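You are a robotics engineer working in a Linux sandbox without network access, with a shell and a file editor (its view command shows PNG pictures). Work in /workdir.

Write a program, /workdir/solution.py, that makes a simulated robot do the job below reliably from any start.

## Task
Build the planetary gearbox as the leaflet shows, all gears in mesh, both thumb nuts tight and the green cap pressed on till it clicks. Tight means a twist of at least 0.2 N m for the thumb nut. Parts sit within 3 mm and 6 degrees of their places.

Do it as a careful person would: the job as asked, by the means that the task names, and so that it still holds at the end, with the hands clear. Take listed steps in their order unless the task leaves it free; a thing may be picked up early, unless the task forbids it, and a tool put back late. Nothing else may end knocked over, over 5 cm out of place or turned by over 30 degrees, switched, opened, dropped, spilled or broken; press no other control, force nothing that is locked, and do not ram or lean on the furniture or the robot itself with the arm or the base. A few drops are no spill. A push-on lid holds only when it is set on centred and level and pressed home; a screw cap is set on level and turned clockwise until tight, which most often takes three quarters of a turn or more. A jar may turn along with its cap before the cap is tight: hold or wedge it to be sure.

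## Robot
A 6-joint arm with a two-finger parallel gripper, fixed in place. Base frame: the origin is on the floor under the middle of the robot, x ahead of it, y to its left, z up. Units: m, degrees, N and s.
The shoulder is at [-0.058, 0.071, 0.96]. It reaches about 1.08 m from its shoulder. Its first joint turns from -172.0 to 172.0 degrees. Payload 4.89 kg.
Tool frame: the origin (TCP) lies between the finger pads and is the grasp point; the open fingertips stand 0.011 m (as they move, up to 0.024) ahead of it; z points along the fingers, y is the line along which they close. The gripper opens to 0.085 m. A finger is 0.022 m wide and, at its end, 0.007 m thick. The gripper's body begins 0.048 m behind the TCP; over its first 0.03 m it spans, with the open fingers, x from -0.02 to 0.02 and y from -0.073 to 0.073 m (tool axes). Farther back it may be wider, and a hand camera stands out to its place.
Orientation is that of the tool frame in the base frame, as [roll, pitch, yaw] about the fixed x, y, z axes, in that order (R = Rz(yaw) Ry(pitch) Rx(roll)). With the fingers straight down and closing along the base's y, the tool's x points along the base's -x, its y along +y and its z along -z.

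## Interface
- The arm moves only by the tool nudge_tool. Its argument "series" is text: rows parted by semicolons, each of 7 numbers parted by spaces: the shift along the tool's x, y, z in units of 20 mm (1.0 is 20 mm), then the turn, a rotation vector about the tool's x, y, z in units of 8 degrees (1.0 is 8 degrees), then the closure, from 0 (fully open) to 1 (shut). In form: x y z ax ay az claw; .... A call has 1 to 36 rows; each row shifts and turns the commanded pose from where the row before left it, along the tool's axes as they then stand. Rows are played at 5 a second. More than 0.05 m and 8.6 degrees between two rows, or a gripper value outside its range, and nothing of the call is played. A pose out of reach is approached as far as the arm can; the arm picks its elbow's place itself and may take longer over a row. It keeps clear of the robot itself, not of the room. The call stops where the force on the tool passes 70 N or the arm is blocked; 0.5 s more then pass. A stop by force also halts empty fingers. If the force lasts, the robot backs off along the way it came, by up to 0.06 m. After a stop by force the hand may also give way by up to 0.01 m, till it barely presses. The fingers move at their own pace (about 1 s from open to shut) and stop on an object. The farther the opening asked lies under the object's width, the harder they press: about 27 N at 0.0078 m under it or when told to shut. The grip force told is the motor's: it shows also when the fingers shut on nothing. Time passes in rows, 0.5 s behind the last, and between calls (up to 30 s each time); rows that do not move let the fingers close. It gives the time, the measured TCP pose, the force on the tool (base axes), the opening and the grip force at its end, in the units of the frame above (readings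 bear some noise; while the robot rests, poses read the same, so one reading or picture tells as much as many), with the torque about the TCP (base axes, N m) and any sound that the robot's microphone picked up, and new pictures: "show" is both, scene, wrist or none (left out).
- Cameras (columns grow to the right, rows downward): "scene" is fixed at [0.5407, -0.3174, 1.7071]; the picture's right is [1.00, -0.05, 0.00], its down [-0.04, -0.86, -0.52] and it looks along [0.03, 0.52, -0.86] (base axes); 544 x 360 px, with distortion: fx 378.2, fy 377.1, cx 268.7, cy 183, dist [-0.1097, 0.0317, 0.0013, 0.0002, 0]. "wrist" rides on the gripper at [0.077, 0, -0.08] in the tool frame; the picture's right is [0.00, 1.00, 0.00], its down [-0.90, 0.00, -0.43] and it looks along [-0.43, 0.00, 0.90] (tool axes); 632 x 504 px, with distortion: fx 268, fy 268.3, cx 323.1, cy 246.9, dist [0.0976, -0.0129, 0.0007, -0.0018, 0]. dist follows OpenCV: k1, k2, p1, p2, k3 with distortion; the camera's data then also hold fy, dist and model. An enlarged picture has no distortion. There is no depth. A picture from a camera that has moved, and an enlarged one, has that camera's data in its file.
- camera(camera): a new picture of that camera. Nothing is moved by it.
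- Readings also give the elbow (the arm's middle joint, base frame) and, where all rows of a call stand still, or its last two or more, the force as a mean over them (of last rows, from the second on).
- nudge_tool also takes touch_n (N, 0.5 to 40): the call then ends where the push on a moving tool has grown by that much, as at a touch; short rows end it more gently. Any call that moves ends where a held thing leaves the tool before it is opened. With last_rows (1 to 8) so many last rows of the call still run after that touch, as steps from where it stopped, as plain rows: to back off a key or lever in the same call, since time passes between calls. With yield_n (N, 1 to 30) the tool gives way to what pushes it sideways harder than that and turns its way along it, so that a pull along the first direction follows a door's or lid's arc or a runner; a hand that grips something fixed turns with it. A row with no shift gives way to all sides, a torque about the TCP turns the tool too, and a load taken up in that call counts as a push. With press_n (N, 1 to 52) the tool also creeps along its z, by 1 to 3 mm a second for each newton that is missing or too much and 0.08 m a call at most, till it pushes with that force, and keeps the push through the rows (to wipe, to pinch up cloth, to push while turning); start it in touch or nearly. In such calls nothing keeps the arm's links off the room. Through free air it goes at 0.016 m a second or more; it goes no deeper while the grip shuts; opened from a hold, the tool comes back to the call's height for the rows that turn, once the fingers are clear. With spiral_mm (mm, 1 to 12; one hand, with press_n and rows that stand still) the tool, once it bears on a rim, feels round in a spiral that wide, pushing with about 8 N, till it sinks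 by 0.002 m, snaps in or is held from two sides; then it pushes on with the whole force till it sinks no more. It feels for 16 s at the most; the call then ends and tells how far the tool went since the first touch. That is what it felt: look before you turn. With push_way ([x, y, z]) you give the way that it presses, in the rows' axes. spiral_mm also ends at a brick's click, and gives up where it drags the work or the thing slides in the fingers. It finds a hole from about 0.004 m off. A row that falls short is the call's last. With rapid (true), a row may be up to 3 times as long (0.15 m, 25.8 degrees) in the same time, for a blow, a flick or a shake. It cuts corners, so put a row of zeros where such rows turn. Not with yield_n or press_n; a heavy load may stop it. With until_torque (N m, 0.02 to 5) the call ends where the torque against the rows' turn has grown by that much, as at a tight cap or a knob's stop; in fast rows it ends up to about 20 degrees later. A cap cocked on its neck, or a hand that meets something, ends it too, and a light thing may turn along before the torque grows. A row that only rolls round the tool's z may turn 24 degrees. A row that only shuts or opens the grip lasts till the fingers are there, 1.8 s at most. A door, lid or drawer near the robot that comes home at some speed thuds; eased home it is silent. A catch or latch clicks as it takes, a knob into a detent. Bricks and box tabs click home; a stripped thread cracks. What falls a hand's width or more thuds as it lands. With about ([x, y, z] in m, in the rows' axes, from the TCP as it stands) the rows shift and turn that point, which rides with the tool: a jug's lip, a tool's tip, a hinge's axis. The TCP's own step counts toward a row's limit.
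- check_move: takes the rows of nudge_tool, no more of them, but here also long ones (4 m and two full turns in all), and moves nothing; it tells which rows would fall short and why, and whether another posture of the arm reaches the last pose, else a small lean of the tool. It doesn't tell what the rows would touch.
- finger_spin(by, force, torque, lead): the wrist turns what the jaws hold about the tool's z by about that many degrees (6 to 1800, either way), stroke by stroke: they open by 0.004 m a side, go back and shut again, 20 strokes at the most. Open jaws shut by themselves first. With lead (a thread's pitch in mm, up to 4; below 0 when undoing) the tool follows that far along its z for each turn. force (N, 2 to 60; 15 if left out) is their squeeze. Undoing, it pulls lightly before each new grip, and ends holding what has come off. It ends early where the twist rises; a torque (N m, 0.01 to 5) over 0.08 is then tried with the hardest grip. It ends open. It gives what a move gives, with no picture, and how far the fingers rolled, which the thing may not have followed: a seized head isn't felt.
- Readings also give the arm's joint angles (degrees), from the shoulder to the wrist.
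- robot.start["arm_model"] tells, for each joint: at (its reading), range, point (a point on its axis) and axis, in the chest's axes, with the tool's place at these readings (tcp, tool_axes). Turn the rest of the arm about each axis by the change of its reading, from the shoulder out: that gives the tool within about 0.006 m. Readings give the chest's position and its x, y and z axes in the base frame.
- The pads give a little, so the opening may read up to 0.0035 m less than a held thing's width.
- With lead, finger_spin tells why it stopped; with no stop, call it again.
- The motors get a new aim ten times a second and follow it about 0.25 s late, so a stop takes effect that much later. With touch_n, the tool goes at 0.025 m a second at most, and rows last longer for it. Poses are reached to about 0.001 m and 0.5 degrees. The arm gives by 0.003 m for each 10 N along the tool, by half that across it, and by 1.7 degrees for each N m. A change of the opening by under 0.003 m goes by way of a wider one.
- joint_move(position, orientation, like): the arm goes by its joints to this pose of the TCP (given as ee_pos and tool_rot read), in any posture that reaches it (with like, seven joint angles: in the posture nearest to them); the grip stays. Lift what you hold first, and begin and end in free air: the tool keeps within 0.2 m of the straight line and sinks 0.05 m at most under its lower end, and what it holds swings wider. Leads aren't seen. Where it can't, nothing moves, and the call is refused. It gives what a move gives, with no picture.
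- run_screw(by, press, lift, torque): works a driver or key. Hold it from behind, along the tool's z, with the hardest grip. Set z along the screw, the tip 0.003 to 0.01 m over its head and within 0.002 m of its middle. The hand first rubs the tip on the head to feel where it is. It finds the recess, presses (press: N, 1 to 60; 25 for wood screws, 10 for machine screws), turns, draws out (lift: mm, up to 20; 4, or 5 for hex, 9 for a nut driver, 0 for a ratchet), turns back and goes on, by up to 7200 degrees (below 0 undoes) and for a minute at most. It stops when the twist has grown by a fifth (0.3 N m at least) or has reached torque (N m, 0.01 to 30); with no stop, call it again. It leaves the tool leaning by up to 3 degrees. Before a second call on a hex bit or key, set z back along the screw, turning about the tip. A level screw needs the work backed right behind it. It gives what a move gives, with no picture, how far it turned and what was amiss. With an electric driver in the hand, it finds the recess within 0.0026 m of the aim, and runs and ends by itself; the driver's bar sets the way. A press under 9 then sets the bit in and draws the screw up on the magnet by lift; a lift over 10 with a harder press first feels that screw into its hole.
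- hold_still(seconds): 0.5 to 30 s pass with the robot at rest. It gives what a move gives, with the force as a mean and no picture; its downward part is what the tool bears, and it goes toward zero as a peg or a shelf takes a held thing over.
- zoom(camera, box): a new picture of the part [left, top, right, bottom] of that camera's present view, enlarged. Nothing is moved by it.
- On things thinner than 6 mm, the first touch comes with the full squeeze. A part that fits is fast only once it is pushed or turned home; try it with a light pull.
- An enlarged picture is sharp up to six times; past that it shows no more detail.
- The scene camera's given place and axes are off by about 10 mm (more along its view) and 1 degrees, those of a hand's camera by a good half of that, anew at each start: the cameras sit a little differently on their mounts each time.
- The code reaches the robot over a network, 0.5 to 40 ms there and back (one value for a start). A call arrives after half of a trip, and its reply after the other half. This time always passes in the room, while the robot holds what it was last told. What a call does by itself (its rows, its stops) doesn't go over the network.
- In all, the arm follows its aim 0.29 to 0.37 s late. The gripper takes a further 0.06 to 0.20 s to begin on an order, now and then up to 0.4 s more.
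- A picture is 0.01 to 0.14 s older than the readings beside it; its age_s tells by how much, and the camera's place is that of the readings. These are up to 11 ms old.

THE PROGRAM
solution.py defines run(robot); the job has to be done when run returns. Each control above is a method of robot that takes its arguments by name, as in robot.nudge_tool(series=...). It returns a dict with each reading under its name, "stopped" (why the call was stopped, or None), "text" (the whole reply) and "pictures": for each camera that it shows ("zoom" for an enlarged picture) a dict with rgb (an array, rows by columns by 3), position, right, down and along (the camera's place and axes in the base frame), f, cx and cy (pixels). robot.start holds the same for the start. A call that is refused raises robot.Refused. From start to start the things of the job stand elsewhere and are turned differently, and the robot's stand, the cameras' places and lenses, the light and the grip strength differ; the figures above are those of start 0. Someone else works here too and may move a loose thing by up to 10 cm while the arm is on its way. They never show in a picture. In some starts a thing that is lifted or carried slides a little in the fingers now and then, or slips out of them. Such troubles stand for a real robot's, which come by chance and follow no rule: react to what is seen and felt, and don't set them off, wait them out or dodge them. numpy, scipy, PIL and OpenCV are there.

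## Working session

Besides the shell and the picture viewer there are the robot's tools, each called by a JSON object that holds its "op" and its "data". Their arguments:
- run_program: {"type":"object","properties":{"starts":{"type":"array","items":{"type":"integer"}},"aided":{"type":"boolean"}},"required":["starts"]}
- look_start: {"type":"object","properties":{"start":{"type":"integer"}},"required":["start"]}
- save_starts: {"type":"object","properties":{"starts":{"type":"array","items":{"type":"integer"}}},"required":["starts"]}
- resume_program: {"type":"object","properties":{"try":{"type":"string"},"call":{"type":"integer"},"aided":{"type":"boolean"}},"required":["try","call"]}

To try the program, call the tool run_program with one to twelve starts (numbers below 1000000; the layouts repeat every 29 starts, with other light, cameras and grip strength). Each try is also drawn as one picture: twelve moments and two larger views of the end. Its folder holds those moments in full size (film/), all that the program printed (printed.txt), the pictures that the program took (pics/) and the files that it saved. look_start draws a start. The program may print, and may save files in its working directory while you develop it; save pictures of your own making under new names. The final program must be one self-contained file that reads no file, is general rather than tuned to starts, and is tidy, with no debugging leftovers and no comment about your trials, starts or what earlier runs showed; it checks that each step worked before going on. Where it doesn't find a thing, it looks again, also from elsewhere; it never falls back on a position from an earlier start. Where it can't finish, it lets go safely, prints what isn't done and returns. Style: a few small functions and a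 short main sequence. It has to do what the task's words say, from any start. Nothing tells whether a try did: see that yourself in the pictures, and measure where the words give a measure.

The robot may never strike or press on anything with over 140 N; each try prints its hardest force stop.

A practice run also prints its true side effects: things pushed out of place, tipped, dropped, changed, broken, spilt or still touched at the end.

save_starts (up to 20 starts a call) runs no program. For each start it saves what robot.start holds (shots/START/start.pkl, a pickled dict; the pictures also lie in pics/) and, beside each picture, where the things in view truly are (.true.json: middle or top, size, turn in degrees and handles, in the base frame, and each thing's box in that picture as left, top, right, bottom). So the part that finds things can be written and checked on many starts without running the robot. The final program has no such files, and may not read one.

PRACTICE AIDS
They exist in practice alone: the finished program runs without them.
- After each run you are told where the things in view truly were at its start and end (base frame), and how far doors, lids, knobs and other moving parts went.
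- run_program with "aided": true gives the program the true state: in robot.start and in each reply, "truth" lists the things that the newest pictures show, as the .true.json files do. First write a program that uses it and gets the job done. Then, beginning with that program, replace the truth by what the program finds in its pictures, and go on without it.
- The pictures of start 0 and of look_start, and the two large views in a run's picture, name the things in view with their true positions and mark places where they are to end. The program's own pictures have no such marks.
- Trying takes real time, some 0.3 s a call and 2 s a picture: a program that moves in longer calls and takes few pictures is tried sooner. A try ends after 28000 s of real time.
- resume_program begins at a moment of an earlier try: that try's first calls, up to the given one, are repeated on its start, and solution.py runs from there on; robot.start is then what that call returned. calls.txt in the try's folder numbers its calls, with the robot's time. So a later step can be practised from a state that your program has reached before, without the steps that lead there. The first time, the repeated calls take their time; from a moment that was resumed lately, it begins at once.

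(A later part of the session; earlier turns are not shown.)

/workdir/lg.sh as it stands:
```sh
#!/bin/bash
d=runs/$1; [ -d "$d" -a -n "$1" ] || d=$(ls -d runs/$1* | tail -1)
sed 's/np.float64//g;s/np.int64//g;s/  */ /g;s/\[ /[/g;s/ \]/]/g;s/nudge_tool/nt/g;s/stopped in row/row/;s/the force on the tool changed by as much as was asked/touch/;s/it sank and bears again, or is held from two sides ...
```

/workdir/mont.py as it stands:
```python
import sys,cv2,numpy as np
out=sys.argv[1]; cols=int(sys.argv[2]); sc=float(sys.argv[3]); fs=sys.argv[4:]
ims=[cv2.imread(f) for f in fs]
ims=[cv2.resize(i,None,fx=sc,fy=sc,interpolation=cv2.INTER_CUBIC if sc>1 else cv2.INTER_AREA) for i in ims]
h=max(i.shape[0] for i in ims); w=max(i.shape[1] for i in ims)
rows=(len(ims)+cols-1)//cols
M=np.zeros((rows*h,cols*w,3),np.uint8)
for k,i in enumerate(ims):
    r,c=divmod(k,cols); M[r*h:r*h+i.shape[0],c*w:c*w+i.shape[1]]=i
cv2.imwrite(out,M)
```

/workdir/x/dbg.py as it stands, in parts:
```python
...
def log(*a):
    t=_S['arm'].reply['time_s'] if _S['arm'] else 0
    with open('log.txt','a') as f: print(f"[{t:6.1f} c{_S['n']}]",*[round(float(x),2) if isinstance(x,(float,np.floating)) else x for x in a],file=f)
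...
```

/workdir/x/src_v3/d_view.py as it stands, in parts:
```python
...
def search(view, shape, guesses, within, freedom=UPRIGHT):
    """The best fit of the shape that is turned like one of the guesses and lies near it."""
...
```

{"op": "run_program", "data": {"starts": [3,4,5,6,8,9,11,12,13,17], "aided": true}}

```text
start 3: the program ran to its end; ended at 2400 s after 909 calls; force stops 0; side effects: none; picture: runs/029_start3/film.png
truly, at the start (base frame, m): gearbox base middle [0.564, 0.294, 0.785], turned -42.0 degrees; planet carrier middle [0.341, 0.589, 0.758], turned -45.0 degrees; short spacer middle [0.451, 0.672, 0.745], turned -100.0 degrees; short spacer middle [0.624, 0.369, 0.745], turned -150.0 degrees; ring gear middle [0.38, 0.419, 0.749], turned -32.0 degrees; planet gear middle [0.319, 0.279, 0.754], turned -174.0 degrees; planet gear middle [0.494, 0.646, 0.75], turned -146.0 degrees; planet gear middle [0.423, 0.192, 0.75], turned -101.0 degrees; sun gear middle [0.212, 0.318, 0.754], turned -104.0 degrees; planet carrier middle [0.857, 0.073, 0.758], turned -45.0 degrees; long spacer middle [0.878, -0.092, 0.749], turned -148.0 degrees; long spacer middle [0.677, -0.054, 0.753], turned -45.0 degrees; ring gear middle [0.746, 0.163, 0.749], turned -45.0 degrees; planet gear middle [0.589, 0.005, 0.754], turned -30.0 degrees; planet gear middle [0.925, 0.158, 0.75], turned 34.0 degrees; planet gear middle [0.453, 0.115, 0.75], turned 17.0 degrees
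truly, at the end (base frame, m): gearbox base middle [0.564, 0.294, 0.785], turned -42.0 degrees; planet carrier middle [0.571, 0.292, 0.769], turned -102.0 degrees; short spacer middle [0.512, 0.341, 0.757], turned -142.0 degrees; ring gear middle [0.564, 0.294, 0.797], turned -42.0 degrees; planet gear middle [0.593, 0.288, 0.773], turned 153.0 degrees; planet gear middle [0.558, 0.265, 0.802], turned -147.0 degrees; sun gear middle [0.564, 0.294, 0.806], turned -130.0 degrees; planet carrier middle [0.571, 0.296, 0.798], turned -71.0 degrees; long spacer middle [0.616, 0.247, 0.783], turned -124.0 degrees; long spacer middle [0.512, 0.341, 0.783], turned 13.0 degrees; ring gear middle [0.564, 0.294, 0.768], turned -42.0 degrees; planet gear middle [0.542, 0.314, 0.802], turned -28.0 degrees; planet gear middle [0.592, 0.303, 0.802], turned 32.0 degrees; planet gear middle [0.544, 0.271, 0.773], turned 65.0 degrees; sun gear middle [0.564, 0.294, 0.777], turned -71.0 degrees; hand crank middle [0.455, 0.388, 0.749], turned -57.0 degrees
Trying again: dropped
Trying again: the ring is no longer where it was
Trying again: dropped
Trying again: the sun has to be taken hold of anew
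Trying again: dropped
Trying again: dropped
Trying again: the fingers did not get hold of the crank
Trying again: the fingers did not get hold of the crank
Trying again: the fingers did not get hold of the crank
Trying again: the fingers did not get hold of the crank
Trying again: the fingers did not get hold of the crank
Trying again: the fingers did not get hold of the crank
Trying again: the fingers did not get hold of the crank
Trying again: the fingers did not get hold of the crank
Trying again: the fingers did not get hold of the crank
FAILED Hopeless('a step keeps failing')

start 4: the program ran to its end; ended at 1027 s after 515 calls; force stops 0; side effects: none; picture: runs/029_start4/film.png
truly, at the start (base frame, m): gearbox base middle [0.41, 0.212, 0.785], turned 159.0 degrees; planet carrier middle [0.268, 0.599, 0.758], turned -45.0 degrees; short spacer middle [0.407, 0.036, 0.745], turned -127.0 degrees; short spacer middle [0.225, 0.463, 0.749], turned -43.0 degrees; ring gear middle [0.36, 0.488, 0.749], turned -45.0 degrees; planet gear middle [0.58, 0.353, 0.75], turned 129.0 degrees; planet gear middle [0.486, 0.373, 0.75], turned -98.0 degrees; planet gear middle [0.109, 0.345, 0.75], turned 153.0 degrees; sun gear middle [0.208, 0.416, 0.758], turned -104.0 degrees; planet carrier middle [0.902, 0.151, 0.754], turned 31.0 degrees; long spacer middle [0.496, 0.085, 0.753], turned -86.0 degrees; long spacer middle [0.679, -0.088, 0.753], turned 125.0 degrees; ring gear middle [0.675, 0.163, 0.749], turned -45.0 degrees; planet gear middle [0.654, -0.022, 0.754], turned -107.0 degrees; planet gear middle [0.476, -0.02, 0.75], turned 163.0 degrees; planet gear middle [0.539, 0.031, 0.754], turned -38.0 degrees
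truly, at the end (base frame, m): gearbox base middle [0.41, 0.212, 0.785], turned 159.0 degrees; planet carrier middle [0.417, 0.214, 0.769], turned -81.0 degrees; short spacer middle [0.344, 0.237, 0.757], turned -148.0 degrees; ring gear middle [0.457, 0.296, 0.762], turned -37.0 degrees; planet gear middle [0.399, 0.185, 0.773], turned 175.0 degrees; planet gear middle [0.391, 0.236, 0.773], turned -155.0 degrees; planet gear middle [0.109, 0.345, 0.75], turned 153.0 degrees; sun gear middle [0.41, 0.212, 0.777], turned -143.0 degrees; planet carrier middle [0.405, 0.218, 0.798], turned 36.0 degrees; long spacer middle [0.345, 0.237, 0.784], turned -37.0 degrees; long spacer middle [0.475, 0.187, 0.784], turned 163.0 degrees; ring gear middle [0.41, 0.212, 0.769], turned -21.0 degrees; planet gear middle [0.654, -0.022, 0.754], turned -107.0 degrees; planet gear middle [0.476, -0.02, 0.75], turned 163.0 degrees; planet gear middle [0.44, 0.217, 0.773], turned -6.0 degrees; sun gear middle [0.587, 0.066, 0.757], turned 34.0 degrees
Trying again: dropped
Trying again: stopped in row 13: the held thing left the tool; the commanded pose is now the measured one
Trying again: dropped
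Trying again: the long spacer is no longer where it was
Trying again: dropped
FAILED Hopeless('no ring is to be found')

start 5: the program ran to its end; ended at 915 s after 454 calls; force stops 0; side effects: none; picture: runs/029_start5/film.png
truly, at the start (base frame, m): gearbox base middle [0.625, 0.362, 0.785], turned -45.0 degrees; planet carrier middle [0.342, 0.607, 0.758], turned 137.0 degrees; short spacer middle [0.418, 0.294, 0.745], turned 73.0 degrees; short spacer middle [0.533, 0.253, 0.745], turned 125.0 degrees; ring gear middle [0.493, 0.571, 0.749], turned -43.0 degrees; planet gear middle [0.41, 0.521, 0.754], turned -136.0 degrees; planet gear middle [0.384, 0.368, 0.754], turned 49.0 degrees; planet gear middle [0.65, 0.504, 0.75], turned -45.0 degrees; sun gear middle [0.212, 0.431, 0.754], turned 170.0 degrees; planet carrier middle [0.809, 0.056, 0.758], turned 110.0 degrees; long spacer middle [0.601, 0.247, 0.749], turned 98.0 degrees; long spacer middle [0.882, -0.056, 0.749], turned -92.0 degrees; ring gear middle [0.8, 0.219, 0.749], turned -41.0 degrees; planet gear middle [0.757, 0.371, 0.75], turned 42.0 degrees; planet gear middle [0.705, 0.452, 0.75], turned 152.0 degrees; planet gear middle [0.763, -0.038, 0.754], turned -81.0 degrees
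truly, at the end (base frame, m): gearbox base middle [0.625, 0.362, 0.785], turned -45.0 degrees; planet carrier middle [0.62, 0.357, 0.798], turned 141.0 degrees; short spacer middle [0.575, 0.412, 0.757], turned 121.0 degrees; ring gear middle [0.635, 0.39, 0.8], turned -45.0 degrees; planet gear middle [0.41, 0.521, 0.754], turned -136.0 degrees; planet gear middle [0.384, 0.368, 0.754], turned 49.0 degrees; planet gear middle [0.616, 0.391, 0.773], turned 28.0 degrees; sun gear middle [0.212, 0.431, 0.754], turned 170.0 degrees; planet carrier middle [0.619, 0.356, 0.769], turned 137.0 degrees; long spacer middle [0.575, 0.412, 0.783], turned 126.0 degrees; long spacer middle [0.674, 0.313, 0.783], turned -72.0 degrees; ring gear middle [0.625, 0.362, 0.768], turned -45.0 degrees; planet gear middle [0.654, 0.355, 0.773], turned 27.0 degrees; planet gear middle [0.604, 0.34, 0.773], turned 146.0 degrees; sun gear middle [0.625, 0.363, 0.777], turned 21.0 degrees; hand crank middle [0.257, 0.537, 0.759], turned 167.0 degrees
Trying again: dropped
Trying again: dropped
Trying again: dropped
FAILED Hopeless('no ring is to be found')

start 6: the program ran to its end; ended at 871 s after 447 calls; force stops 0; side effects: none; picture: runs/029_start6/film.png
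truly, at the start (base frame, m): gearbox base middle [0.585, 0.317, 0.785], turned -45.0 degrees; planet carrier middle [0.376, 0.624, 0.758], turned -45.0 degrees; short spacer middle [0.374, 0.261, 0.745], turned 179.0 degrees; short spacer middle [0.726, 0.382, 0.745], turned 26.0 degrees; ring gear middle [0.467, 0.513, 0.749], turned -45.0 degrees; planet gear middle [0.316, 0.558, 0.754], turned 176.0 degrees; planet gear middle [0.644, 0.442, 0.75], turned 106.0 degrees; planet gear middle [0.413, 0.412, 0.754], turned 144.0 degrees; sun gear middle [0.254, 0.53, 0.758], turned 71.0 degrees; planet carrier middle [0.854, 0.151, 0.758], turned -162.0 degrees; long spacer middle [0.411, 0.28, 0.749], turned -71.0 degrees; long spacer middle [0.403, 0.219, 0.749], turned -44.0 degrees; ring gear middle [0.759, 0.025, 0.749], turned -83.0 degrees; planet gear middle [0.493, 0.221, 0.75], turned 52.0 degrees; planet gear middle [0.655, -0.061, 0.75], turned -145.0 degrees; planet gear middle [0.456, 0.175, 0.75], turned -7.0 degrees
truly, at the end (base frame, m): gearbox base middle [0.585, 0.317, 0.785], turned -45.0 degrees; planet carrier middle [0.592, 0.32, 0.798], turned -65.0 degrees; short spacer middle [0.536, 0.366, 0.757], turned 27.0 degrees; ring gear middle [0.585, 0.317, 0.768], turned -45.0 degrees; planet gear middle [0.316, 0.558, 0.754], turned 176.0 degrees; planet gear middle [0.593, 0.288, 0.773], turned 178.0 degrees; planet gear middle [0.413, 0.412, 0.754], turned 144.0 degrees; sun gear middle [0.585, 0.317, 0.777], turned 50.0 degrees; planet carrier middle [0.587, 0.31, 0.769], turned -164.0 degrees; long spacer middle [0.535, 0.366, 0.783], turned -22.0 degrees; long spacer middle [0.635, 0.267, 0.783], turned -49.0 degrees; ring gear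 middle [0.659, 0.288, 0.766], turned -117.0 degrees; planet gear middle [0.556, 0.324, 0.773], turned 28.0 degrees; planet gear middle [0.655, -0.061, 0.75], turned -145.0 degrees; planet gear middle [0.606, 0.338, 0.773], turned 29.0 degrees; sun gear middle [0.576, 0.107, 0.757], turned -44.0 degrees
Trying again: dropped
Trying again: dropped
Trying again: dropped
FAILED Hopeless('no ring is to be found')

start 8: the program ran to its end; ended at 915 s after 474 calls; force stops 0; side effects: none; picture: runs/029_start8/film.png
truly, at the start (base frame, m): gearbox base middle [0.621, 0.352, 0.785], turned -45.0 degrees; planet carrier middle [0.539, 0.69, 0.754], turned -36.0 degrees; short spacer middle [0.45, 0.679, 0.749], turned 57.0 degrees; short spacer middle [0.479, 0.454, 0.749], turned -2.0 degrees; ring gear middle [0.506, 0.563, 0.749], turned -46.0 degrees; planet gear middle [0.519, 0.309, 0.75], turned -146.0 degrees; planet gear middle [0.386, 0.464, 0.754], turned -32.0 degrees; planet gear middle [0.455, 0.288, 0.75], turned 17.0 degrees; sun gear middle [0.389, 0.671, 0.758], turned 117.0 degrees; planet carrier middle [0.965, -0.003, 0.754], turned -179.0 degrees; long spacer middle [0.472, 0.211, 0.749], turned -131.0 degrees; long spacer middle [0.698, -0.022, 0.749], turned 34.0 degrees; ring gear middle [0.817, 0.234, 0.749], turned -45.0 degrees; planet gear middle [0.563, 0.202, 0.75], turned -76.0 degrees; planet gear middle [0.71, 0.173, 0.754], turned 160.0 degrees; planet gear middle [0.707, 0.447, 0.75], turned -23.0 degrees
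truly, at the end (base frame, m): gearbox base middle [0.621, 0.352, 0.785], turned -45.0 degrees; planet carrier middle [0.626, 0.358, 0.769], turned -45.0 degrees; short spacer middle [0.571, 0.402, 0.757], turned 54.0 degrees; ring gear middle [0.576, 0.43, 0.769], turned -38.0 degrees; planet gear middle [0.592, 0.36, 0.773], turned 180.0 degrees; planet gear middle [0.386, 0.464, 0.754], turned -32.0 degrees; planet gear middle [0.455, 0.288, 0.75], turned 17.0 degrees; sun gear middle [0.621, 0.352, 0.777], turned 108.0 degrees; planet carrier middle [0.628, 0.355, 0.798], turned -67.0 degrees; long spacer middle [0.571, 0.402, 0.783], turned -102.0 degrees; long spacer middle [0.67, 0.302, 0.783], turned 20.0 degrees; ring gear middle [0.621, 0.352, 0.768], turned -45.0 degrees; planet gear middle [0.642, 0.373, 0.773], turned -61.0 degrees; planet gear middle [0.71, 0.173, 0.754], turned 160.0 degrees; planet gear middle [0.629, 0.324, 0.773], turned -121.0 degrees; sun gear middle [0.712, 0.017, 0.757], turned 92.0 degrees
Trying again: the fingers did not get hold of the carrier
Trying again: the carrier has to be taken hold of anew
Trying again: dropped
Trying again: the short spacer has to be taken hold of anew
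Trying again: dropped
Trying again: dropped
FAILED Hopeless('no ring is to be found')

start 9: the program ran to its end; ended at 896 s after 427 calls; force stops 0; side effects: none; picture: runs/029_start9/film.png
truly, at the start (base frame, m): gearbox base middle [0.656, 0.246, 0.785], turned -45.0 degrees; planet carrier middle [0.452, 0.314, 0.758], turned -138.0 degrees; short spacer middle [0.325, 0.282, 0.745], turned 141.0 degrees; short spacer middle [0.64, 0.587, 0.745], turned 90.0 degrees; ring gear middle [0.538, 0.442, 0.749], turned -45.0 degrees; planet gear middle [0.568, 0.169, 0.75], turned 135.0 degrees; planet gear middle [0.488, 0.15, 0.75], turned 135.0 degrees; planet gear middle [0.259, 0.48, 0.75], turned 54.0 degrees; sun gear middle [0.41, 0.484, 0.758], turned 64.0 degrees; planet carrier middle [1.06, 0.003, 0.754], turned 33.0 degrees; long spacer middle [0.605, 0.116, 0.749], turned 138.0 degrees; long spacer middle [0.768, -0.051, 0.753], turned -157.0 degrees; ring gear middle [0.832, 0.132, 0.749], turned -33.0 degrees; planet gear middle [0.534, 0.218, 0.75], turned 21.0 degrees; planet gear middle [0.706, 0.346, 0.75], turned -59.0 degrees; planet gear middle [0.847, -0.087, 0.754], turned -122.0 degrees
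truly, at the end (base frame, m): gearbox base middle [0.656, 0.246, 0.785], turned -45.0 degrees; planet carrier middle [0.663, 0.244, 0.769], turned -107.0 degrees; short spacer middle [0.607, 0.296, 0.757], turned 121.0 degrees; ring gear middle [0.668, 0.277, 0.778], turned -52.0 degrees; planet gear middle [0.685, 0.238, 0.773], turned 122.0 degrees; planet gear middle [0.488, 0.15, 0.75], turned 135.0 degrees; planet gear middle [0.259, 0.48, 0.75], turned 54.0 degrees; sun gear middle [0.41, 0.484, 0.758], turned 64.0 degrees; planet carrier middle [0.651, 0.253, 0.798], turned 38.0 degrees; long spacer middle [0.607, 0.296, 0.784], turned 170.0 degrees; long spacer middle [0.706, 0.197, 0.784], turned -146.0 degrees; ring gear middle [0.656, 0.246, 0.769], turned -45.0 degrees; planet gear middle [0.649, 0.276, 0.773], turned -55.0 degrees; planet gear middle [0.635, 0.226, 0.773], turned -27.0 degrees; planet gear middle [0.847, -0.087, 0.754], turned -122.0 degrees; sun gear middle [0.656, 0.246, 0.777], turned 38.0 degrees
Trying again: dropped
Trying again: dropped
Trying again: the carrier has to be taken hold of anew
Trying again: dropped
FAILED Hopeless('no ring is to be found')

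start 11: the program ran to its end; ended at 3112 s after 1211 calls; force stops 0; side effects: none; picture: runs/029_start11/film.png
truly, at the start (base frame, m): gearbox base middle [0.636, 0.293, 0.785], turned 131.0 degrees; planet carrier middle [0.35, 0.543, 0.758], turned -4.0 degrees; short spacer middle [0.212, 0.434, 0.749], turned 101.0 degrees; short spacer middle [0.385, 0.163, 0.745], turned -70.0 degrees; ring gear middle [0.467, 0.442, 0.749], turned -45.0 degrees; planet gear middle [0.51, 0.202, 0.75], turned 153.0 degrees; planet gear middle [0.297, 0.375, 0.754], turned -27.0 degrees; planet gear middle [0.378, 0.321, 0.754], turned 59.0 degrees; sun gear middle [0.473, 0.59, 0.754], turned -129.0 degrees; planet carrier middle [0.753, -0.084, 0.758], turned 142.0 degrees; long spacer middle [0.898, -0.086, 0.749], turned -102.0 degrees; long spacer middle [0.679, -0.143, 0.749], turned -167.0 degrees; ring gear middle [0.781, 0.128, 0.749], turned -45.0 degrees; planet gear middle [0.478, 0.056, 0.75], turned -179.0 degrees; planet gear middle [0.649, 0.034, 0.754], turned -81.0 degrees; planet gear middle [0.537, 0.097, 0.75], turned 119.0 degrees
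truly, at the end (base frame, m): gearbox base middle [0.636, 0.292, 0.785], turned 130.0 degrees; ring gear middle [0.562, 0.358, 0.771], turned -51.0 degrees; planet gear middle [0.641, 0.262, 0.773], turned 86.0 degrees; planet gear middle [0.297, 0.375, 0.754], turned -27.0 degrees; sun gear middle [0.636, 0.292, 0.777], turned -144.0 degrees; planet carrier middle [0.632, 0.285, 0.798], turned 152.0 degrees; long spacer middle [0.681, 0.238, 0.783], turned -97.0 degrees; long spacer middle [0.59, 0.345, 0.783], turned -175.0 degrees; ring gear middle [0.636, 0.291, 0.768], turned -50.0 degrees; planet gear middle [0.478, 0.056, 0.75], turned -179.0 degrees; planet gear middle [0.649, 0.034, 0.754], turned -81.0 degrees; planet gear middle [0.659, 0.311, 0.773], turned 146.0 degrees; sun gear middle [0.832, -0.018, 0.757], turned 176.0 degrees; hand crank middle [0.269, 0.265, 0.755], turned 128.0 degrees; thumb nut middle [0.32, 0.282, 0.751], turned -134.0 degrees; thumb nut middle [0.608, 0.142, 0.747], turned -40.0 degrees
Trying again: dropped
Trying again: the sun is no longer where it was
Trying again: dropped
Trying again: dropped
Trying again: row 10 (row 10: the arm would meet the robot's body; short by 0.031 m and 6.0 degrees)
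Trying again: row 10 (row 10: the arm would meet the robot's body; short by 0.027 m and 6.0 degrees)
Trying again: row 10 (row 10: the arm would meet the robot's body; short by 0.025 m and 5.0 degrees)
Trying again: row 10 (row 10: the arm would meet the robot's body; short by 0.03 m and 6.0 degrees)
Trying again: row 10 (row 10: the arm would meet the robot's body; short by 0.029 m and 6.0 degrees)
Trying again: row 10 (row 10: the arm would meet the robot's body; short by 0.028 m and 6.0 degrees)
Trying again: row 10 (row 10: the arm would meet the robot's body; short by 0.028 m and 5.0 degrees)
Trying again: row 9 (row 9: the arm would meet the robot's body; short by 0.008 m and 2.0 degrees)
Trying again: row 10 (row 10: the arm would meet the robot's body; short by 0.021 m and 4.0 degrees)
FAILED Hopeless('a step keeps failing')

start 12: the program ran to its end; ended at 917 s after 454 calls; force stops 0; side effects: none; picture: runs/029_start12/film.png
truly, at the start (base frame, m): gearbox base middle [0.544, 0.339, 0.785], turned 127.0 degrees; planet carrier middle [0.376, 0.695, 0.758], turned -45.0 degrees; short spacer middle [0.259, 0.504, 0.749], turned -15.0 degrees; short spacer middle [0.255, 0.554, 0.749], turned -19.0 degrees; ring gear middle [0.467, 0.583, 0.749], turned -45.0 degrees; planet gear middle [0.433, 0.448, 0.754], turned 172.0 degrees; planet gear middle [0.541, 0.707, 0.75], turned -37.0 degrees; planet gear middle [0.284, 0.357, 0.75], turned 24.0 degrees; sun gear middle [0.333, 0.558, 0.758], turned 127.0 degrees; planet carrier middle [0.738, 0.029, 0.758], turned 175.0 degrees; long spacer middle [0.491, 0.224, 0.749], turned 81.0 degrees; long spacer middle [0.659, 0.076, 0.753], turned -169.0 degrees; ring gear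 middle [0.777, 0.276, 0.749], turned -44.0 degrees; planet gear middle [0.948, 0.078, 0.75], turned -109.0 degrees; planet gear middle [0.779, 0.119, 0.754], turned -122.0 degrees; planet gear middle [0.608, 0.134, 0.754], turned -40.0 degrees
truly, at the end (base frame, m): gearbox base middle [0.544, 0.339, 0.785], turned 127.0 degrees; planet carrier middle [0.552, 0.34, 0.799], turned -88.0 degrees; short spacer middle [0.502, 0.395, 0.757], turned -10.0 degrees; ring gear middle [0.563, 0.364, 0.78], turned -54.0 degrees; planet gear middle [0.568, 0.357, 0.773], turned 173.0 degrees; planet gear middle [0.541, 0.707, 0.75], turned -37.0 degrees; planet gear middle [0.548, 0.309, 0.773], turned 53.0 degrees; sun gear middle [0.387, 0.533, 0.757], turned 14.0 degrees; planet carrier middle [0.537, 0.342, 0.769], turned 67.0 degrees; long spacer middle [0.502, 0.395, 0.783], turned 95.0 degrees; long spacer middle [0.586, 0.283, 0.783], turned 172.0 degrees; ring gear middle [0.544, 0.339, 0.768], turned -53.0 degrees; planet gear middle [0.517, 0.351, 0.773], turned -68.0 degrees; sun gear middle [0.544, 0.339, 0.777], turned 94.0 degrees; hand crank middle [0.331, 0.433, 0.759], turned -46.0 degrees; thumb nut middle [0.258, 0.432, 0.749], turned 78.0 degrees
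Trying again: dropped
Trying again: dropped
Trying again: dropped
FAILED Hopeless('no ring is to be found')

start 13: the program ran to its end; ended at 822 s after 427 calls; force stops 0; side effects: none; picture: runs/029_start13/film.png
truly, at the start (base frame, m): gearbox base middle [0.628, 0.194, 0.785], turned -48.0 degrees; planet carrier middle [0.417, 0.527, 0.758], turned 71.0 degrees; short spacer middle [0.492, 0.021, 0.745], turned 32.0 degrees; short spacer middle [0.349, 0.46, 0.749], turned -50.0 degrees; ring gear middle [0.503, 0.407, 0.749], turned -45.0 degrees; planet gear middle [0.55, 0.544, 0.75], turned 165.0 degrees; planet gear middle [0.478, 0.109, 0.75], turned -101.0 degrees; planet gear middle [0.366, 0.271, 0.754], turned 16.0 degrees; sun gear middle [0.236, 0.437, 0.754], turned 120.0 degrees; planet carrier middle [0.737, -0.084, 0.758], turned 1.0 degrees; long spacer middle [0.753, 0.305, 0.749], turned -98.0 degrees; long spacer middle [0.551, -0.003, 0.749], turned -41.0 degrees; ring gear middle [0.817, 0.093, 0.749], turned -45.0 degrees; planet gear middle [0.582, 0.065, 0.75], turned 62.0 degrees; planet gear middle [0.948, 0.178, 0.75], turned 129.0 degrees; planet gear middle [0.643, -0.124, 0.75], turned 37.0 degrees
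truly, at the end (base frame, m): gearbox base middle [0.628, 0.194, 0.785], turned -48.0 degrees; planet carrier middle [0.628, 0.202, 0.798], turned 2.0 degrees; short spacer middle [0.581, 0.246, 0.757], turned -13.0 degrees; ring gear middle [0.65, 0.244, 0.774], turned -30.0 degrees; planet gear middle [0.55, 0.544, 0.75], turned 165.0 degrees; planet gear middle [0.605, 0.174, 0.773], turned -61.0 degrees; planet gear middle [0.657, 0.184, 0.773], turned -1.0 degrees; sun gear middle [0.628, 0.194, 0.777], turned 66.0 degrees; planet carrier middle [0.626, 0.201, 0.769], turned 12.0 degrees; long spacer middle [0.581, 0.245, 0.783], turned -107.0 degrees; long spacer middle [0.675, 0.142, 0.783], turned -30.0 degrees; ring gear middle [0.628, 0.194, 0.768], turned -48.0 degrees; planet gear middle [0.622, 0.223, 0.773], turned 0.0 degrees; planet gear middle [0.948, 0.178, 0.75], turned 129.0 degrees; planet gear middle [0.643, -0.124, 0.75], turned 37.0 degrees; sun gear middle [0.892, -0.024, 0.757], turned 150.0 degrees
Trying again: dropped
Trying again: dropped
Trying again: dropped
FAILED Hopeless('no ring is to be found')

start 17: the program ran to its end; ended at 2765 s after 1189 calls; force stops 0; side effects: none; picture: runs/029_start17/film.png
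truly, at the start (base frame, m): gearbox base middle [0.55, 0.259, 0.785], turned 26.0 degrees; planet carrier middle [0.306, 0.553, 0.758], turned -45.0 degrees; short spacer middle [0.505, 0.098, 0.745], turned 161.0 degrees; short spacer middle [0.362, 0.097, 0.745], turned -70.0 degrees; ring gear middle [0.369, 0.438, 0.749], turned -149.0 degrees; planet gear middle [0.397, 0.185, 0.75], turned -14.0 degrees; planet gear middle [0.335, 0.147, 0.75], turned -150.0 degrees; planet gear middle [0.285, 0.179, 0.75], turned -111.0 degrees; sun gear middle [0.205, 0.33, 0.758], turned 18.0 degrees; planet carrier middle [0.822, 0.037, 0.758], turned -45.0 degrees; long spacer middle [0.654, 0.021, 0.753], turned 92.0 degrees; long spacer middle [0.485, -0.025, 0.749], turned -143.0 degrees; ring gear middle [0.711, 0.128, 0.749], turned -45.0 degrees; planet gear middle [0.857, 0.192, 0.75], turned 86.0 degrees; planet gear middle [0.894, -0.072, 0.75], turned 131.0 degrees; planet gear middle [0.702, 0.006, 0.754], turned -45.0 degrees
truly, at the end (base frame, m): gearbox base middle [0.55, 0.259, 0.785], turned 26.0 degrees; planet carrier middle [0.557, 0.262, 0.798], turned -61.0 degrees; ring gear middle [0.449, 0.281, 0.763], turned -151.0 degrees; planet gear middle [0.534, 0.234, 0.773], turned -112.0 degrees; planet gear middle [0.58, 0.257, 0.773], turned -111.0 degrees; sun gear middle [0.55, 0.259, 0.777], turned -1.0 degrees; planet carrier middle [0.558, 0.258, 0.769], turned -93.0 degrees; long spacer middle [0.613, 0.289, 0.783], turned 129.0 degrees; long spacer middle [0.487, 0.228, 0.783], turned -162.0 degrees; ring gear middle [0.55, 0.259, 0.769], turned -154.0 degrees; planet gear middle [0.857, 0.192, 0.75], turned 86.0 degrees; planet gear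 middle [0.894, -0.072, 0.75], turned 131.0 degrees; planet gear middle [0.702, 0.006, 0.754], turned -45.0 degrees; sun gear middle [0.715, -0.193, 0.754], turned 138.0 degrees; hand crank middle [0.151, 0.413, 0.759], turned -136.0 degrees; thumb nut middle [0.433, 0.09, 0.747], turned 8.0 degrees
Trying again: dropped
Trying again: dropped
Trying again: dropped
Trying again: row 8 (row 8: the arm would meet the robot's body; short by 0.031 m and 6.0 degrees)
Trying again: row 8 (row 8: the arm would meet the robot's body; short by 0.022 m and 4.0 degrees)
Trying again: row 8 (row 8: the arm would meet the robot's body; short by 0.036 m and 7.0 degrees)
Trying again: row 8 (row 8: the arm would meet the robot's body; short by 0.026 m and 5.0 degrees)
Trying again: row 8 (row 8: the arm would meet the robot's body; short by 0.032 m and 6.0 degrees)
Trying again: row 8 (row 8: the arm would meet the robot's body; short by 0.027 m and 5.0 degrees)
Trying again: row 8 (row 8: the arm would meet the robot's body; short by 0.036 m and 7.0 degrees)
Trying again: row 8 (row 8: the arm would meet the robot's body; short by 0.035 m and 7.0 degrees)
Trying again: row 8 (row 8: the arm would meet the robot's body; short by 0.035 m and 7.0 degrees)
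FAILED Hopeless('a step keeps failing')
```

```bash
cd /workdir; for s in 3 4 5 6 8 9 11 12 13 17; do ./lg.sh 027_start0 >/dev/null; ./lg.sh 029_start$s | grep "DROPPED\|left the tool" | cut -c1-100 | tr '\n' ';'; echo; done; python3 - <<'EOF'
import glob,re,collections,numpy as np
np.set_printoptions(precision=2,suppress=True,linewidth=200)
num=lambda s:[float(x) for x in re.findall(r'-?\d+\.?\d*',s)]
D=collections.defaultdict(lambda:collections.defaultdict(list))
for f in sorted(glob.glob('/workdir/runs/029*/log.txt')):
    for l in open(f):
        if not l.startswith('['): continue
        b=l.split(']',1)[1].strip()
        if b.startswith('=== step'): m=re.search(r"\('([a-z ]+)'",b); step=m and m[1]
        for key,n in(('firmed',6),('gripped',2),('hold',8)):
            if b.startswith(key): D[step][key].append(num(b)[:n])
for k,d in D.items():
    print(k)
    for key,v in d.items(): v=np.array(v); print('  ',key,len(v),'med',np.median(v,0),'min',v.min(0),'max',v.max(0))
EOF
```

```text
[196.2 c99] ######## DROPPED short spacer [535.34 384.47 854.77] 94.4;[429.4 c253] ######## DROPPED sun [702.57 74.8 875.34] 259.73;[636.0 c366] ######## DROPPED ring [502.44 321. 853.61] 66.65;[1168.2 c602] ######## DROPPED crank [467.83 372.17 853.71] 124.24;
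[197.4 c99] ######## DROPPED short spacer [365.13 276.15 853.98] 77.77;[238.3 c136] ! nt row 13: the held thing left the tool thud [-0.1, -0.3, 1.6];[242.2 c136] TROUBLE row 13: the held thing left the tool; the commanded pose is now the measured on;[439.2 c275] ######## DROPPED sun [570.52 136. 875.25] 177.5;[656.3 c395] ######## DROPPED ring [379.62 307.33 854.86] 99.82;
[199.2 c100] ######## DROPPED short spacer [573.38 346.4 854.48] 53.81;[411.9 c244] ######## DROPPED sun [961.28 194.22 875.26] 376.15;[576.0 c345] ######## DROPPED ring [570.83 434.62 855.33] 90.19;
[189.7 c99] ######## DROPPED short spacer [535.49 303.9 853.58] 51.53;[383.8 c238] ######## DROPPED sun [592.35 87.24 874.81] 230.1;[572.6 c346] ######## DROPPED ring [638.57 210.05 856.24] 119.22;
[235.2 c122] ######## DROPPED short spacer [580.33 432.88 853.4] 89.86;[448.6 c272] ######## DROPPED sun [656.11 100.54 876.53] 254.29;[663.7 c382] ######## DROPPED ring [604.8 395.76 853.55] 46.24;
[198.3 c99] ######## DROPPED short spacer [650.84 330.18 858.84] 83.7;[393.1 c230] ######## DROPPED sun [783.55 25.36 875.01] 255.13;[572.1 c337] ######## DROPPED ring [606.84 316.52 853.23] 86.15;
[197.9 c95] ######## DROPPED short spacer [535.46 325.85 851.76] 105.78;[414.3 c240] ######## DROPPED sun [870.59 4.92 875.92] 370.97;[593.2 c340] ######## DROPPED ring [601.55 323.39 854.93] 46.45;
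[202.1 c99] ######## DROPPED short spacer [474.27 391.69 854.18] 87.26;[445.9 c250] ######## DROPPED sun [341.27 548.81 875.12] 291.63;[642.0 c359] ######## DROPPED ring [507.17 424.21 852.72] 92.96;
[206.2 c99] ######## DROPPED short spacer [559.93 259.6 854.57] 94.54;[404.1 c234] ######## DROPPED sun [956.05 19.64 875.32] 371.61;[572.1 c334] ######## DROPPED ring [576.67 269.2 853.74] 91.16;
[192.9 c99] ######## DROPPED short spacer [505.94 219.77 853.98] 59.04;[400.5 c222] ######## DROPPED sun [219.94 327.74 875.24] 337.62;[565.3 c316] ######## DROPPED ring [515.17 321.15 854.47] 71.55;
carrier
   gripped 23 med [18.  14.6] min [17.5  0. ] max [28.7 20.4]
   hold 20 med [-0.03 -0.14  0.04 -0.1  -0.03  0.09  0.71 18.  ] min [-0.59 -0.29 -0.34 -0.47 -0.58 -0.46  0.64 17.5 ] max [ 0.37  0.13  0.43  0.27  0.2   0.38  0.76 18.3 ]
   firmed 20 med [18.    0.02  0.01  0.    0.03  0.71] min [17.5  -0.01 -0.07  0.   -0.15  0.68] max [18.3   0.06  0.04  0.    0.26  0.76]
short spacer
   gripped 32 med [17.45 12.7 ] min [16.2  8.4] max [17.9 19.7]
   hold 20 med [-0.13 -0.21 -0.22  0.04  0.08 -2.5   0.91 17.35] min [ -0.46  -0.46  -0.78  -1.15  -0.49 -15.     0.86  16.2 ] max [ 1.41 -0.01  1.15  0.21  0.28 10.    0.93 17.9 ]
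   firmed 20 med [17.35  0.01  0.    0.    0.    0.9 ] min [16.2  -0.02 -0.08 -0.    0.    0.79] max [17.9   0.03  0.02 -0.    0.    0.93]
ring
   gripped 21 med [20.1 22.4] min [19.8 14.6] max [20.5 31.4]
   hold 11 med [-0.1   0.01  0.06 -0.04 -0.05 -0.01  0.89 20.  ] min [-0.42 -0.56 -0.06 -0.61 -0.29 -0.34  0.85 19.8 ] max [ 0.21  0.56  0.3   0.5   0.46  0.7   0.93 20.3 ]
   firmed 11 med [20.    0.02  0.03  0.    0.02  0.87] min [19.8  -0.04 -0.06  0.   -0.07  0.84] max [20.3   0.2   0.15  0.    0.19  0.9 ]
planet
   gripped 33 med [16.5 14.5] min [16.   9.4] max [17.2 19.9]
   hold 33 med [-0.09 -0.22 -0.14  0.07  0.03  0.02  0.84 16.5 ] min [-0.76 -0.67 -0.71 -0.65 -0.21 -0.69  0.8  16.  ] max [ 0.23  0.09  0.79  1.13  0.38  0.67  0.88 17.2 ]
   firmed 33 med [16.5   0.01  0.01  0.   -0.05  0.85] min [16.   -0.06 -0.12  0.   -0.98  0.8 ] max [17.2   0.04  0.17  0.    0.78  0.89]
sun
   gripped 22 med [16.   16.05] min [15.7 11.4] max [32.9 24.2]
   hold 11 med [-0.01 -0.35 -0.18  0.19  0.23  0.16  0.85 16.1 ] min [-0.14 -0.54 -0.69 -0.43 -0.14 -0.06  0.82 15.7 ] max [ 0.33  0.08  0.78  0.58  0.59  0.51  0.88 16.2 ]
   firmed 11 med [16.1  -0.03  0.01  0.   -0.04  0.83] min [15.7  -0.07 -0.06 -0.01 -0.38  0.8 ] max [16.2  -0.01  0.04 -0.    0.36  0.86]
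long spacer
   gripped 20 med [17.6  12.75] min [16.6  9.5] max [18.2 20. ]
   hold 20 med [-0.26 -0.22 -0.11  0.03 -0.01 -5.    0.93 17.6 ] min [ -0.74  -0.44  -1.27  -0.19  -0.49 -15.     0.91  16.6 ] max [ 0.16 -0.03  1.39  1.03  0.15 10.    0.95 18.2 ]
   firmed 20 med [17.6   0.01  0.01  0.    0.    0.93] min [16.6  -0.01 -0.01 -0.   -0.    0.87] max [18.2   0.03  0.11 -0.   -0.    0.94]
nut
   gripped 2 med [24.25 12.2 ] min [23.8 10. ] max [24.7 14.4]
   hold 2 med [-1.82 -0.14 -0.96 -0.46 -1.05  3.56  0.8  24.25] min [-3.45 -0.37 -1.92 -0.9  -2.11 -0.13  0.79 23.8 ] max [-0.18  0.09  0.   -0.01  0.01  7.26  0.81 24.7 ]
   firmed 2 med [24.25  0.23 -0.15  0.    0.09  0.67] min [23.8   0.   -0.27  0.   -0.17  0.57] max [24.7   0.45 -0.02  0.    0.35  0.76]
crank
   gripped 10 med [21.4  0.1] min [18.1  0. ] max [21.4 14.9]
```

```bash
cd /workdir && ./lg.sh 029_start4 | cut -c1-190 | sed -n '/DROPPED short/,/=== step 3/p' | grep -v patch | head -24;  ./lg.sh 029_start3 | cut -c1-190 | sed -n '/DROPPED crank/,$p' | grep -v "patch\|twice" | head -24; python3 mont.py v/m.png 4 0.5 $(for s in 4 5 6 8 9 11 12 17; do ls runs/029_start$s/o*loc_ring* | sed -n 3p; done) $(ls runs/029_start3/o*loc_crank* | tail -1) $(ls runs/029_start4/o*loc_short* | sed -n '3,5p')
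```

```text
[197.4 c99] ######## DROPPED short spacer [365.13 276.15 853.98] 77.77
[197.4 c99] TROUBLE dropped
[197.4 c99] LOST short spacer [365.98 275.93 851.69]
[199.3 c101] examine short spacer [365.09 276.72 752.52] 0:0.00/-47
[202.9 c110] known short spacer 0.92[386 300 742]
[215.8 c112] examine short spacer [385.5 299.75 752.52] 0:0.96/79 0:0.90/71 91:0.43/-2 90:0.41/-6
[215.8 c112] grips 13 [29. 29. 33. 35. 37. 36. 43. 39. 40. 42. 42. 43. 42.]
[221.1 c114] second look [-0.36 0.11 -0.49 0. 0. -0.] 0.97 grip [1.04 3.86 2. -0. -0. -105.] tilt 0.0 z 0.45
[226.8 c117] gripped 17.8 12.1 [-0.6, 0.0, 0.2] err [0.11 0.35 0.13 0.1 0.2 0.1]
[228.0 c119] drawing 12.03 1.2 0.82 [-0.6, 1.0, 0.6]
[229.3 c121] drawing 22.93 0.76 0.8 [0.1, 0.3, -0.3]
[230.6 c123] drawing 35.13 0.62 0.8 [-0.1, -0.9, -0.4]
[231.9 c125] drawing 46.23 0.48 0.78 [-0.2, 0.0, 0.6]
[233.2 c127] drawing 57.83 0.31 0.77 [0.1, 0.8, 0.1]
[234.4 c129] drawing 69.43 0.42 0.76 [-0.2, -1.4, 0.1]
[235.7 c131] drawing 81.23 0.31 0.77 [-0.6, -0.6, 0.1]
[237.0 c133] drawing 92.23 0.3 0.78 [0.2, 0.1, -0.3]
[238.3 c135] drawing 104.13 0.24 0.78 [-0.6, 0.4, -0.4]
[238.3 c136] ! nt row 13: the held thing left the tool thud [-0.1, -0.3, 1.6]
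[242.2 c136] TROUBLE row 13: the held thing left the tool; the commanded pose is now the measured one
[242.2 c136] LOST short spacer [477.18 188.15 845.99]
[244.1 c138] examine short spacer [477.19 188.17 777.52] 0:0.84/61 0:0.76/48 0:0.74/31 0:0.43/-4
[247.9 c140] twice 1:0.73 1:0.73 1:0.72 11:0.39 89:0.21 88:0.33
[247.9 c140] grips 8 [12. 14. 15. 17. 18. 17. 18. 20.]
[1168.2 c602] ######## DROPPED crank [467.83 372.17 853.71] 124.24
[1168.2 c602] TROUBLE dropped
[1168.2 c602] LOST crank [456.17 358.31 840.16]
[1170.9 c604] examine crank [452.16 351.72 756.68] 0:0.00/-124
[1180.3 c607] known crank 0.70[460 398 760]
[1194.1 c609] examine crank [453.06 391.59 756.68] 136:0.58/55 161:0.49/13 96:0.40/-18 0:0.29/-67
[1202.2 c611] grips 1 [734.]
[1221.0 c613] second look [-0.17 -0.16 0.09 0.41 0.06 0.11] 0.78 grip [37.5 1.88 23.42 -86.56 -86.56 -56.21] tilt 25.32 z 19.83
[1222.4 c615] ! nt row 8: touch None [-0.3, 0.5, 0.8]
[1224.5 c615] gripped 21.4 0.1 [-0.3, 0.5, 0.8] err [-0.19 -0.16 7.65 0.09 -0.3 -0.17]
[1226.9 c617] TROUBLE the fingers did not get hold of the crank
[1229.4 c619] examine crank [453.06 391.48 756.68] 136:0.58/55 162:0.46/6 0:0.28/-72 114:0.28/-72
[1237.7 c621] grips 1 [808.]
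[1254.8 c623] second look [-0.22 -0.08 0.07 0.23 -0.05 -0.11] 0.75 grip [37.5 1.88 23.42 -86.56 -86.56 -56.21] tilt 25.19 z 19.71
[1256.2 c625] ! nt row 8: touch None [-0.2, 0.1, 0.8]
[1258.4 c625] gripped 21.4 0.4 [-0.2, 0.1, 0.8] err [-1.02 -0.05 7.55 0.07 -0.05 0.08]
[1260.8 c627] TROUBLE the fingers did not get hold of the crank
[1263.3 c629] examine crank [453.04 391.48 756.68] 162:0.48/11 116:0.43/-6 96:0.35/-38 131:0.28/-73
[1289.3 c634] known crank
[1359.2 c652] known crank 0.61[461 398 760]
[1372.5 c654] examine crank [453.18 390.69 756.68] 162:0.44/-5 115:0.43/-8 97:0.40/-21 114:0.29/-71
[1399.1 c659] known crank
[1476.7 c677] known crank
[1552.0 c697] known crank 0.54[460 398 759]
```

View /workdir/v/m.png

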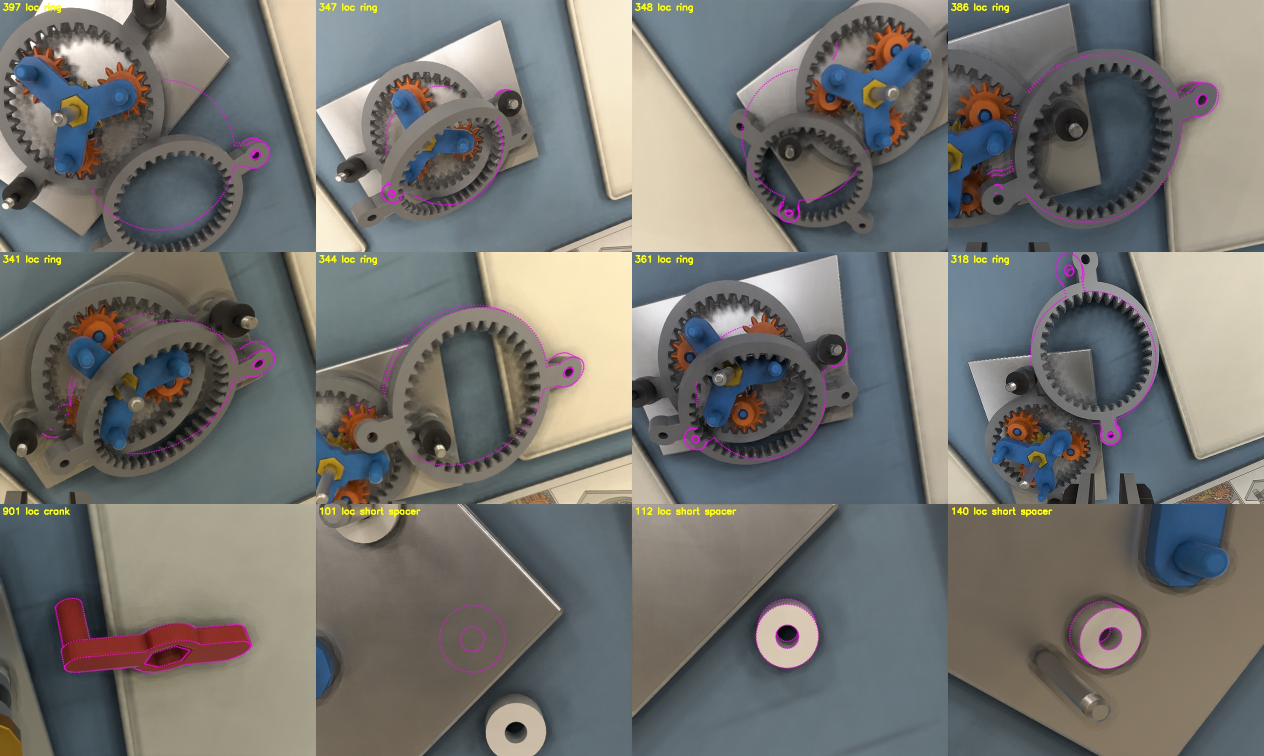

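```bash
cd /workdir && for s in 3 8 17; do ./lg.sh 029_start$s | cut -c1-150 | sed -n '/DROPPED ring/,$p' | head -14; done; for s in 3 4 5 6 8 9 11 12 13 17; do ./lg.sh 029_start$s | sed -n '/DROPPED sun/,/=== step 8/p' | grep "examine\|TROUBLE" | cut -c1-90 | tr '\n' ';' | sed 's/\[[^]]*\]//g'; echo; done
```

```text
[636.0 c366] ######## DROPPED ring [502.44 321. 853.61] 66.65
[636.0 c366] TROUBLE dropped
[636.0 c366] LOST ring [451.32 357.16 883.44]
[639.3 c368] examine ring [453.93 356.6 747.68] 0:0.34/-33
[642.7 c370] twice 8:0.27
[642.7 c370] twice 8:0.28 20:0.18 18:0.14 20:0.14 18:0.15 10:0.23 17:0.19 20:0.14 19:0.16
[649.9 c373] patch ring [634.77 188.12 743.18] 0.0 0.14
[649.9 c374] patch ring [433.86 359.95 746.51] 0.0 0.23
[649.9 c375] patch ring [272.09 291.22 742.06] 0.0 0.15
[649.9 c375] known ring
[660.9 c378] patch ring [598.19 317.58 742.38] 0.0 0.07
[660.9 c379] patch ring [594.13 263.63 751.03] 0.0 0.19
[660.9 c380] patch ring [555.59 124.97 742.16] 0.0 0.12
[695.6 c387] patch ring [460.03 324.8 753.51] 0.0 0.17
[663.7 c382] ######## DROPPED ring [604.8 395.76 853.55] 46.24
[663.7 c382] TROUBLE dropped
[663.7 c382] LOST ring [561.81 443.02 883.87]
[667.3 c384] examine ring [564.23 441.91 752.74] 0:0.30/-47 0:0.28/-55
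[671.8 c386] twice 1:0.26 3:0.27
[671.8 c386] twice 3:0.26 19:0.18 17:0.16 20:0.13 17:0.16 10:0.23 15:0.23 18:0.18 18:0.13 16:0.20 17:0.14 15:0.25 13:0.19 9:0.24 17:0.22 19:0.15 18:0.
[682.4 c389] patch ring [749.96 514.72 742.07] 0.0 0.16
[682.4 c390] patch ring [646.12 640.15 738.55] 0.0 0.14
[682.4 c391] patch ring [667.33 301.99 742.] 0.0 0.19
[682.4 c391] known ring
[701.2 c394] patch ring [643.5 328.51 741.59] 0.0 0.24
[748.2 c405] patch ring [90.29 322.24 742.22] 0.0 0.09
[755.8 c408] patch ring [661.89 641.12 740.2] 0.0 0.19
[755.8 c409] patch ring [304.74 699.57 739.68] 0.0 0.09
[565.3 c316] ######## DROPPED ring [515.17 321.15 854.47] 71.55
[565.3 c316] TROUBLE dropped
[565.3 c316] LOST ring [460.28 291.19 885.23]
[567.6 c318] examine ring [461.92 293.3 752.36] 0:0.24/-79 0:0.21/-91
[573.1 c321] patch ring [551.15 521.57 740.75] 0.0 0.2
[573.1 c322] patch ring [469.31 445.53 741.33] 0.0 0.09
[573.1 c323] patch ring [449.73 280.71 745.16] 0.0 0.5
[573.1 c324] patch ring [317.31 252.15 741.5] 0.0 0.31
[573.1 c324] known ring
[584.9 c327] patch ring [813.35 139.98 741.45] 0.0 0.11
[584.9 c328] patch ring [487.2 294.26 756.86] 0.0 0.0
[614.0 c335] patch ring [464.09 249.69 790.3] 0.0 0.26
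[614.0 c336] patch ring [332.98 14.6 741.81] 0.0 0.15
[630.0 c339] patch ring [724.26 203.23 741.86] 0.0 0.0
 TROUBLE dropped; examine sun  179:0.13/-151 112:0.15/-181 112:0.15/-182 0; examine sun  116:0.42/-17 115:0.39/-35 179:0.14/-142 0:0; TROUBLE the sun has to be taken hold of anew; examine sun  0:0.79/189 179:0.35/-45 113:0.22/-140 112:;
 TROUBLE dropped; examine sun  0:0.00/-254; examine sun  116:0.42/-20 116:0.40/-32 176:0.16/-134 0:0; examine sun  0:0.79/191 179:0.34/-54 114:0.21/-149 114:;
 TROUBLE dropped; examine sun  0:0.00/-304; examine sun  0:0.83/265 179:0.21/-140 113:0.22/-142 113;
 TROUBLE dropped; examine sun  112:0.19/-150 112:0.19/-150 176:0.11/-152 0:; examine sun  115:0.38/-42 115:0.35/-57 179:0.16/-135 0:0; examine sun  0:0.74/164 180:0.30/-72 112:0.21/-146 112:0;
 TROUBLE dropped; examine sun  0:0.00/-256; examine sun  115:0.46/3 115:0.45/-0 179:0.17/-130 0:0.16; examine sun  0:0.76/177 180:0.33/-57 114:0.21/-144 114:;
 TROUBLE dropped; examine sun  0:0.77/186 179:0.40/-21 113:0.20/-149 113:0;
 TROUBLE dropped; examine sun  0:0.00/-253; examine sun  0:0.76/178 180:0.33/-56 113:0.19/-160 113:;
 TROUBLE dropped; examine sun  0:0.00/-256; examine sun  115:0.34/-61 115:0.32/-75 179:0.15/-140 0:; examine sun  0:0.79/195 179:0.29/-72 112:0.21/-145 114:0;
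 TROUBLE dropped; examine sun  0:0.00/-308; examine sun  0:0.80/200 178:0.36/-41 111:0.21/-143 112:;
 TROUBLE dropped; examine sun  0:0.83/216 178:0.34/-51 114:0.23/-121 113:;
```

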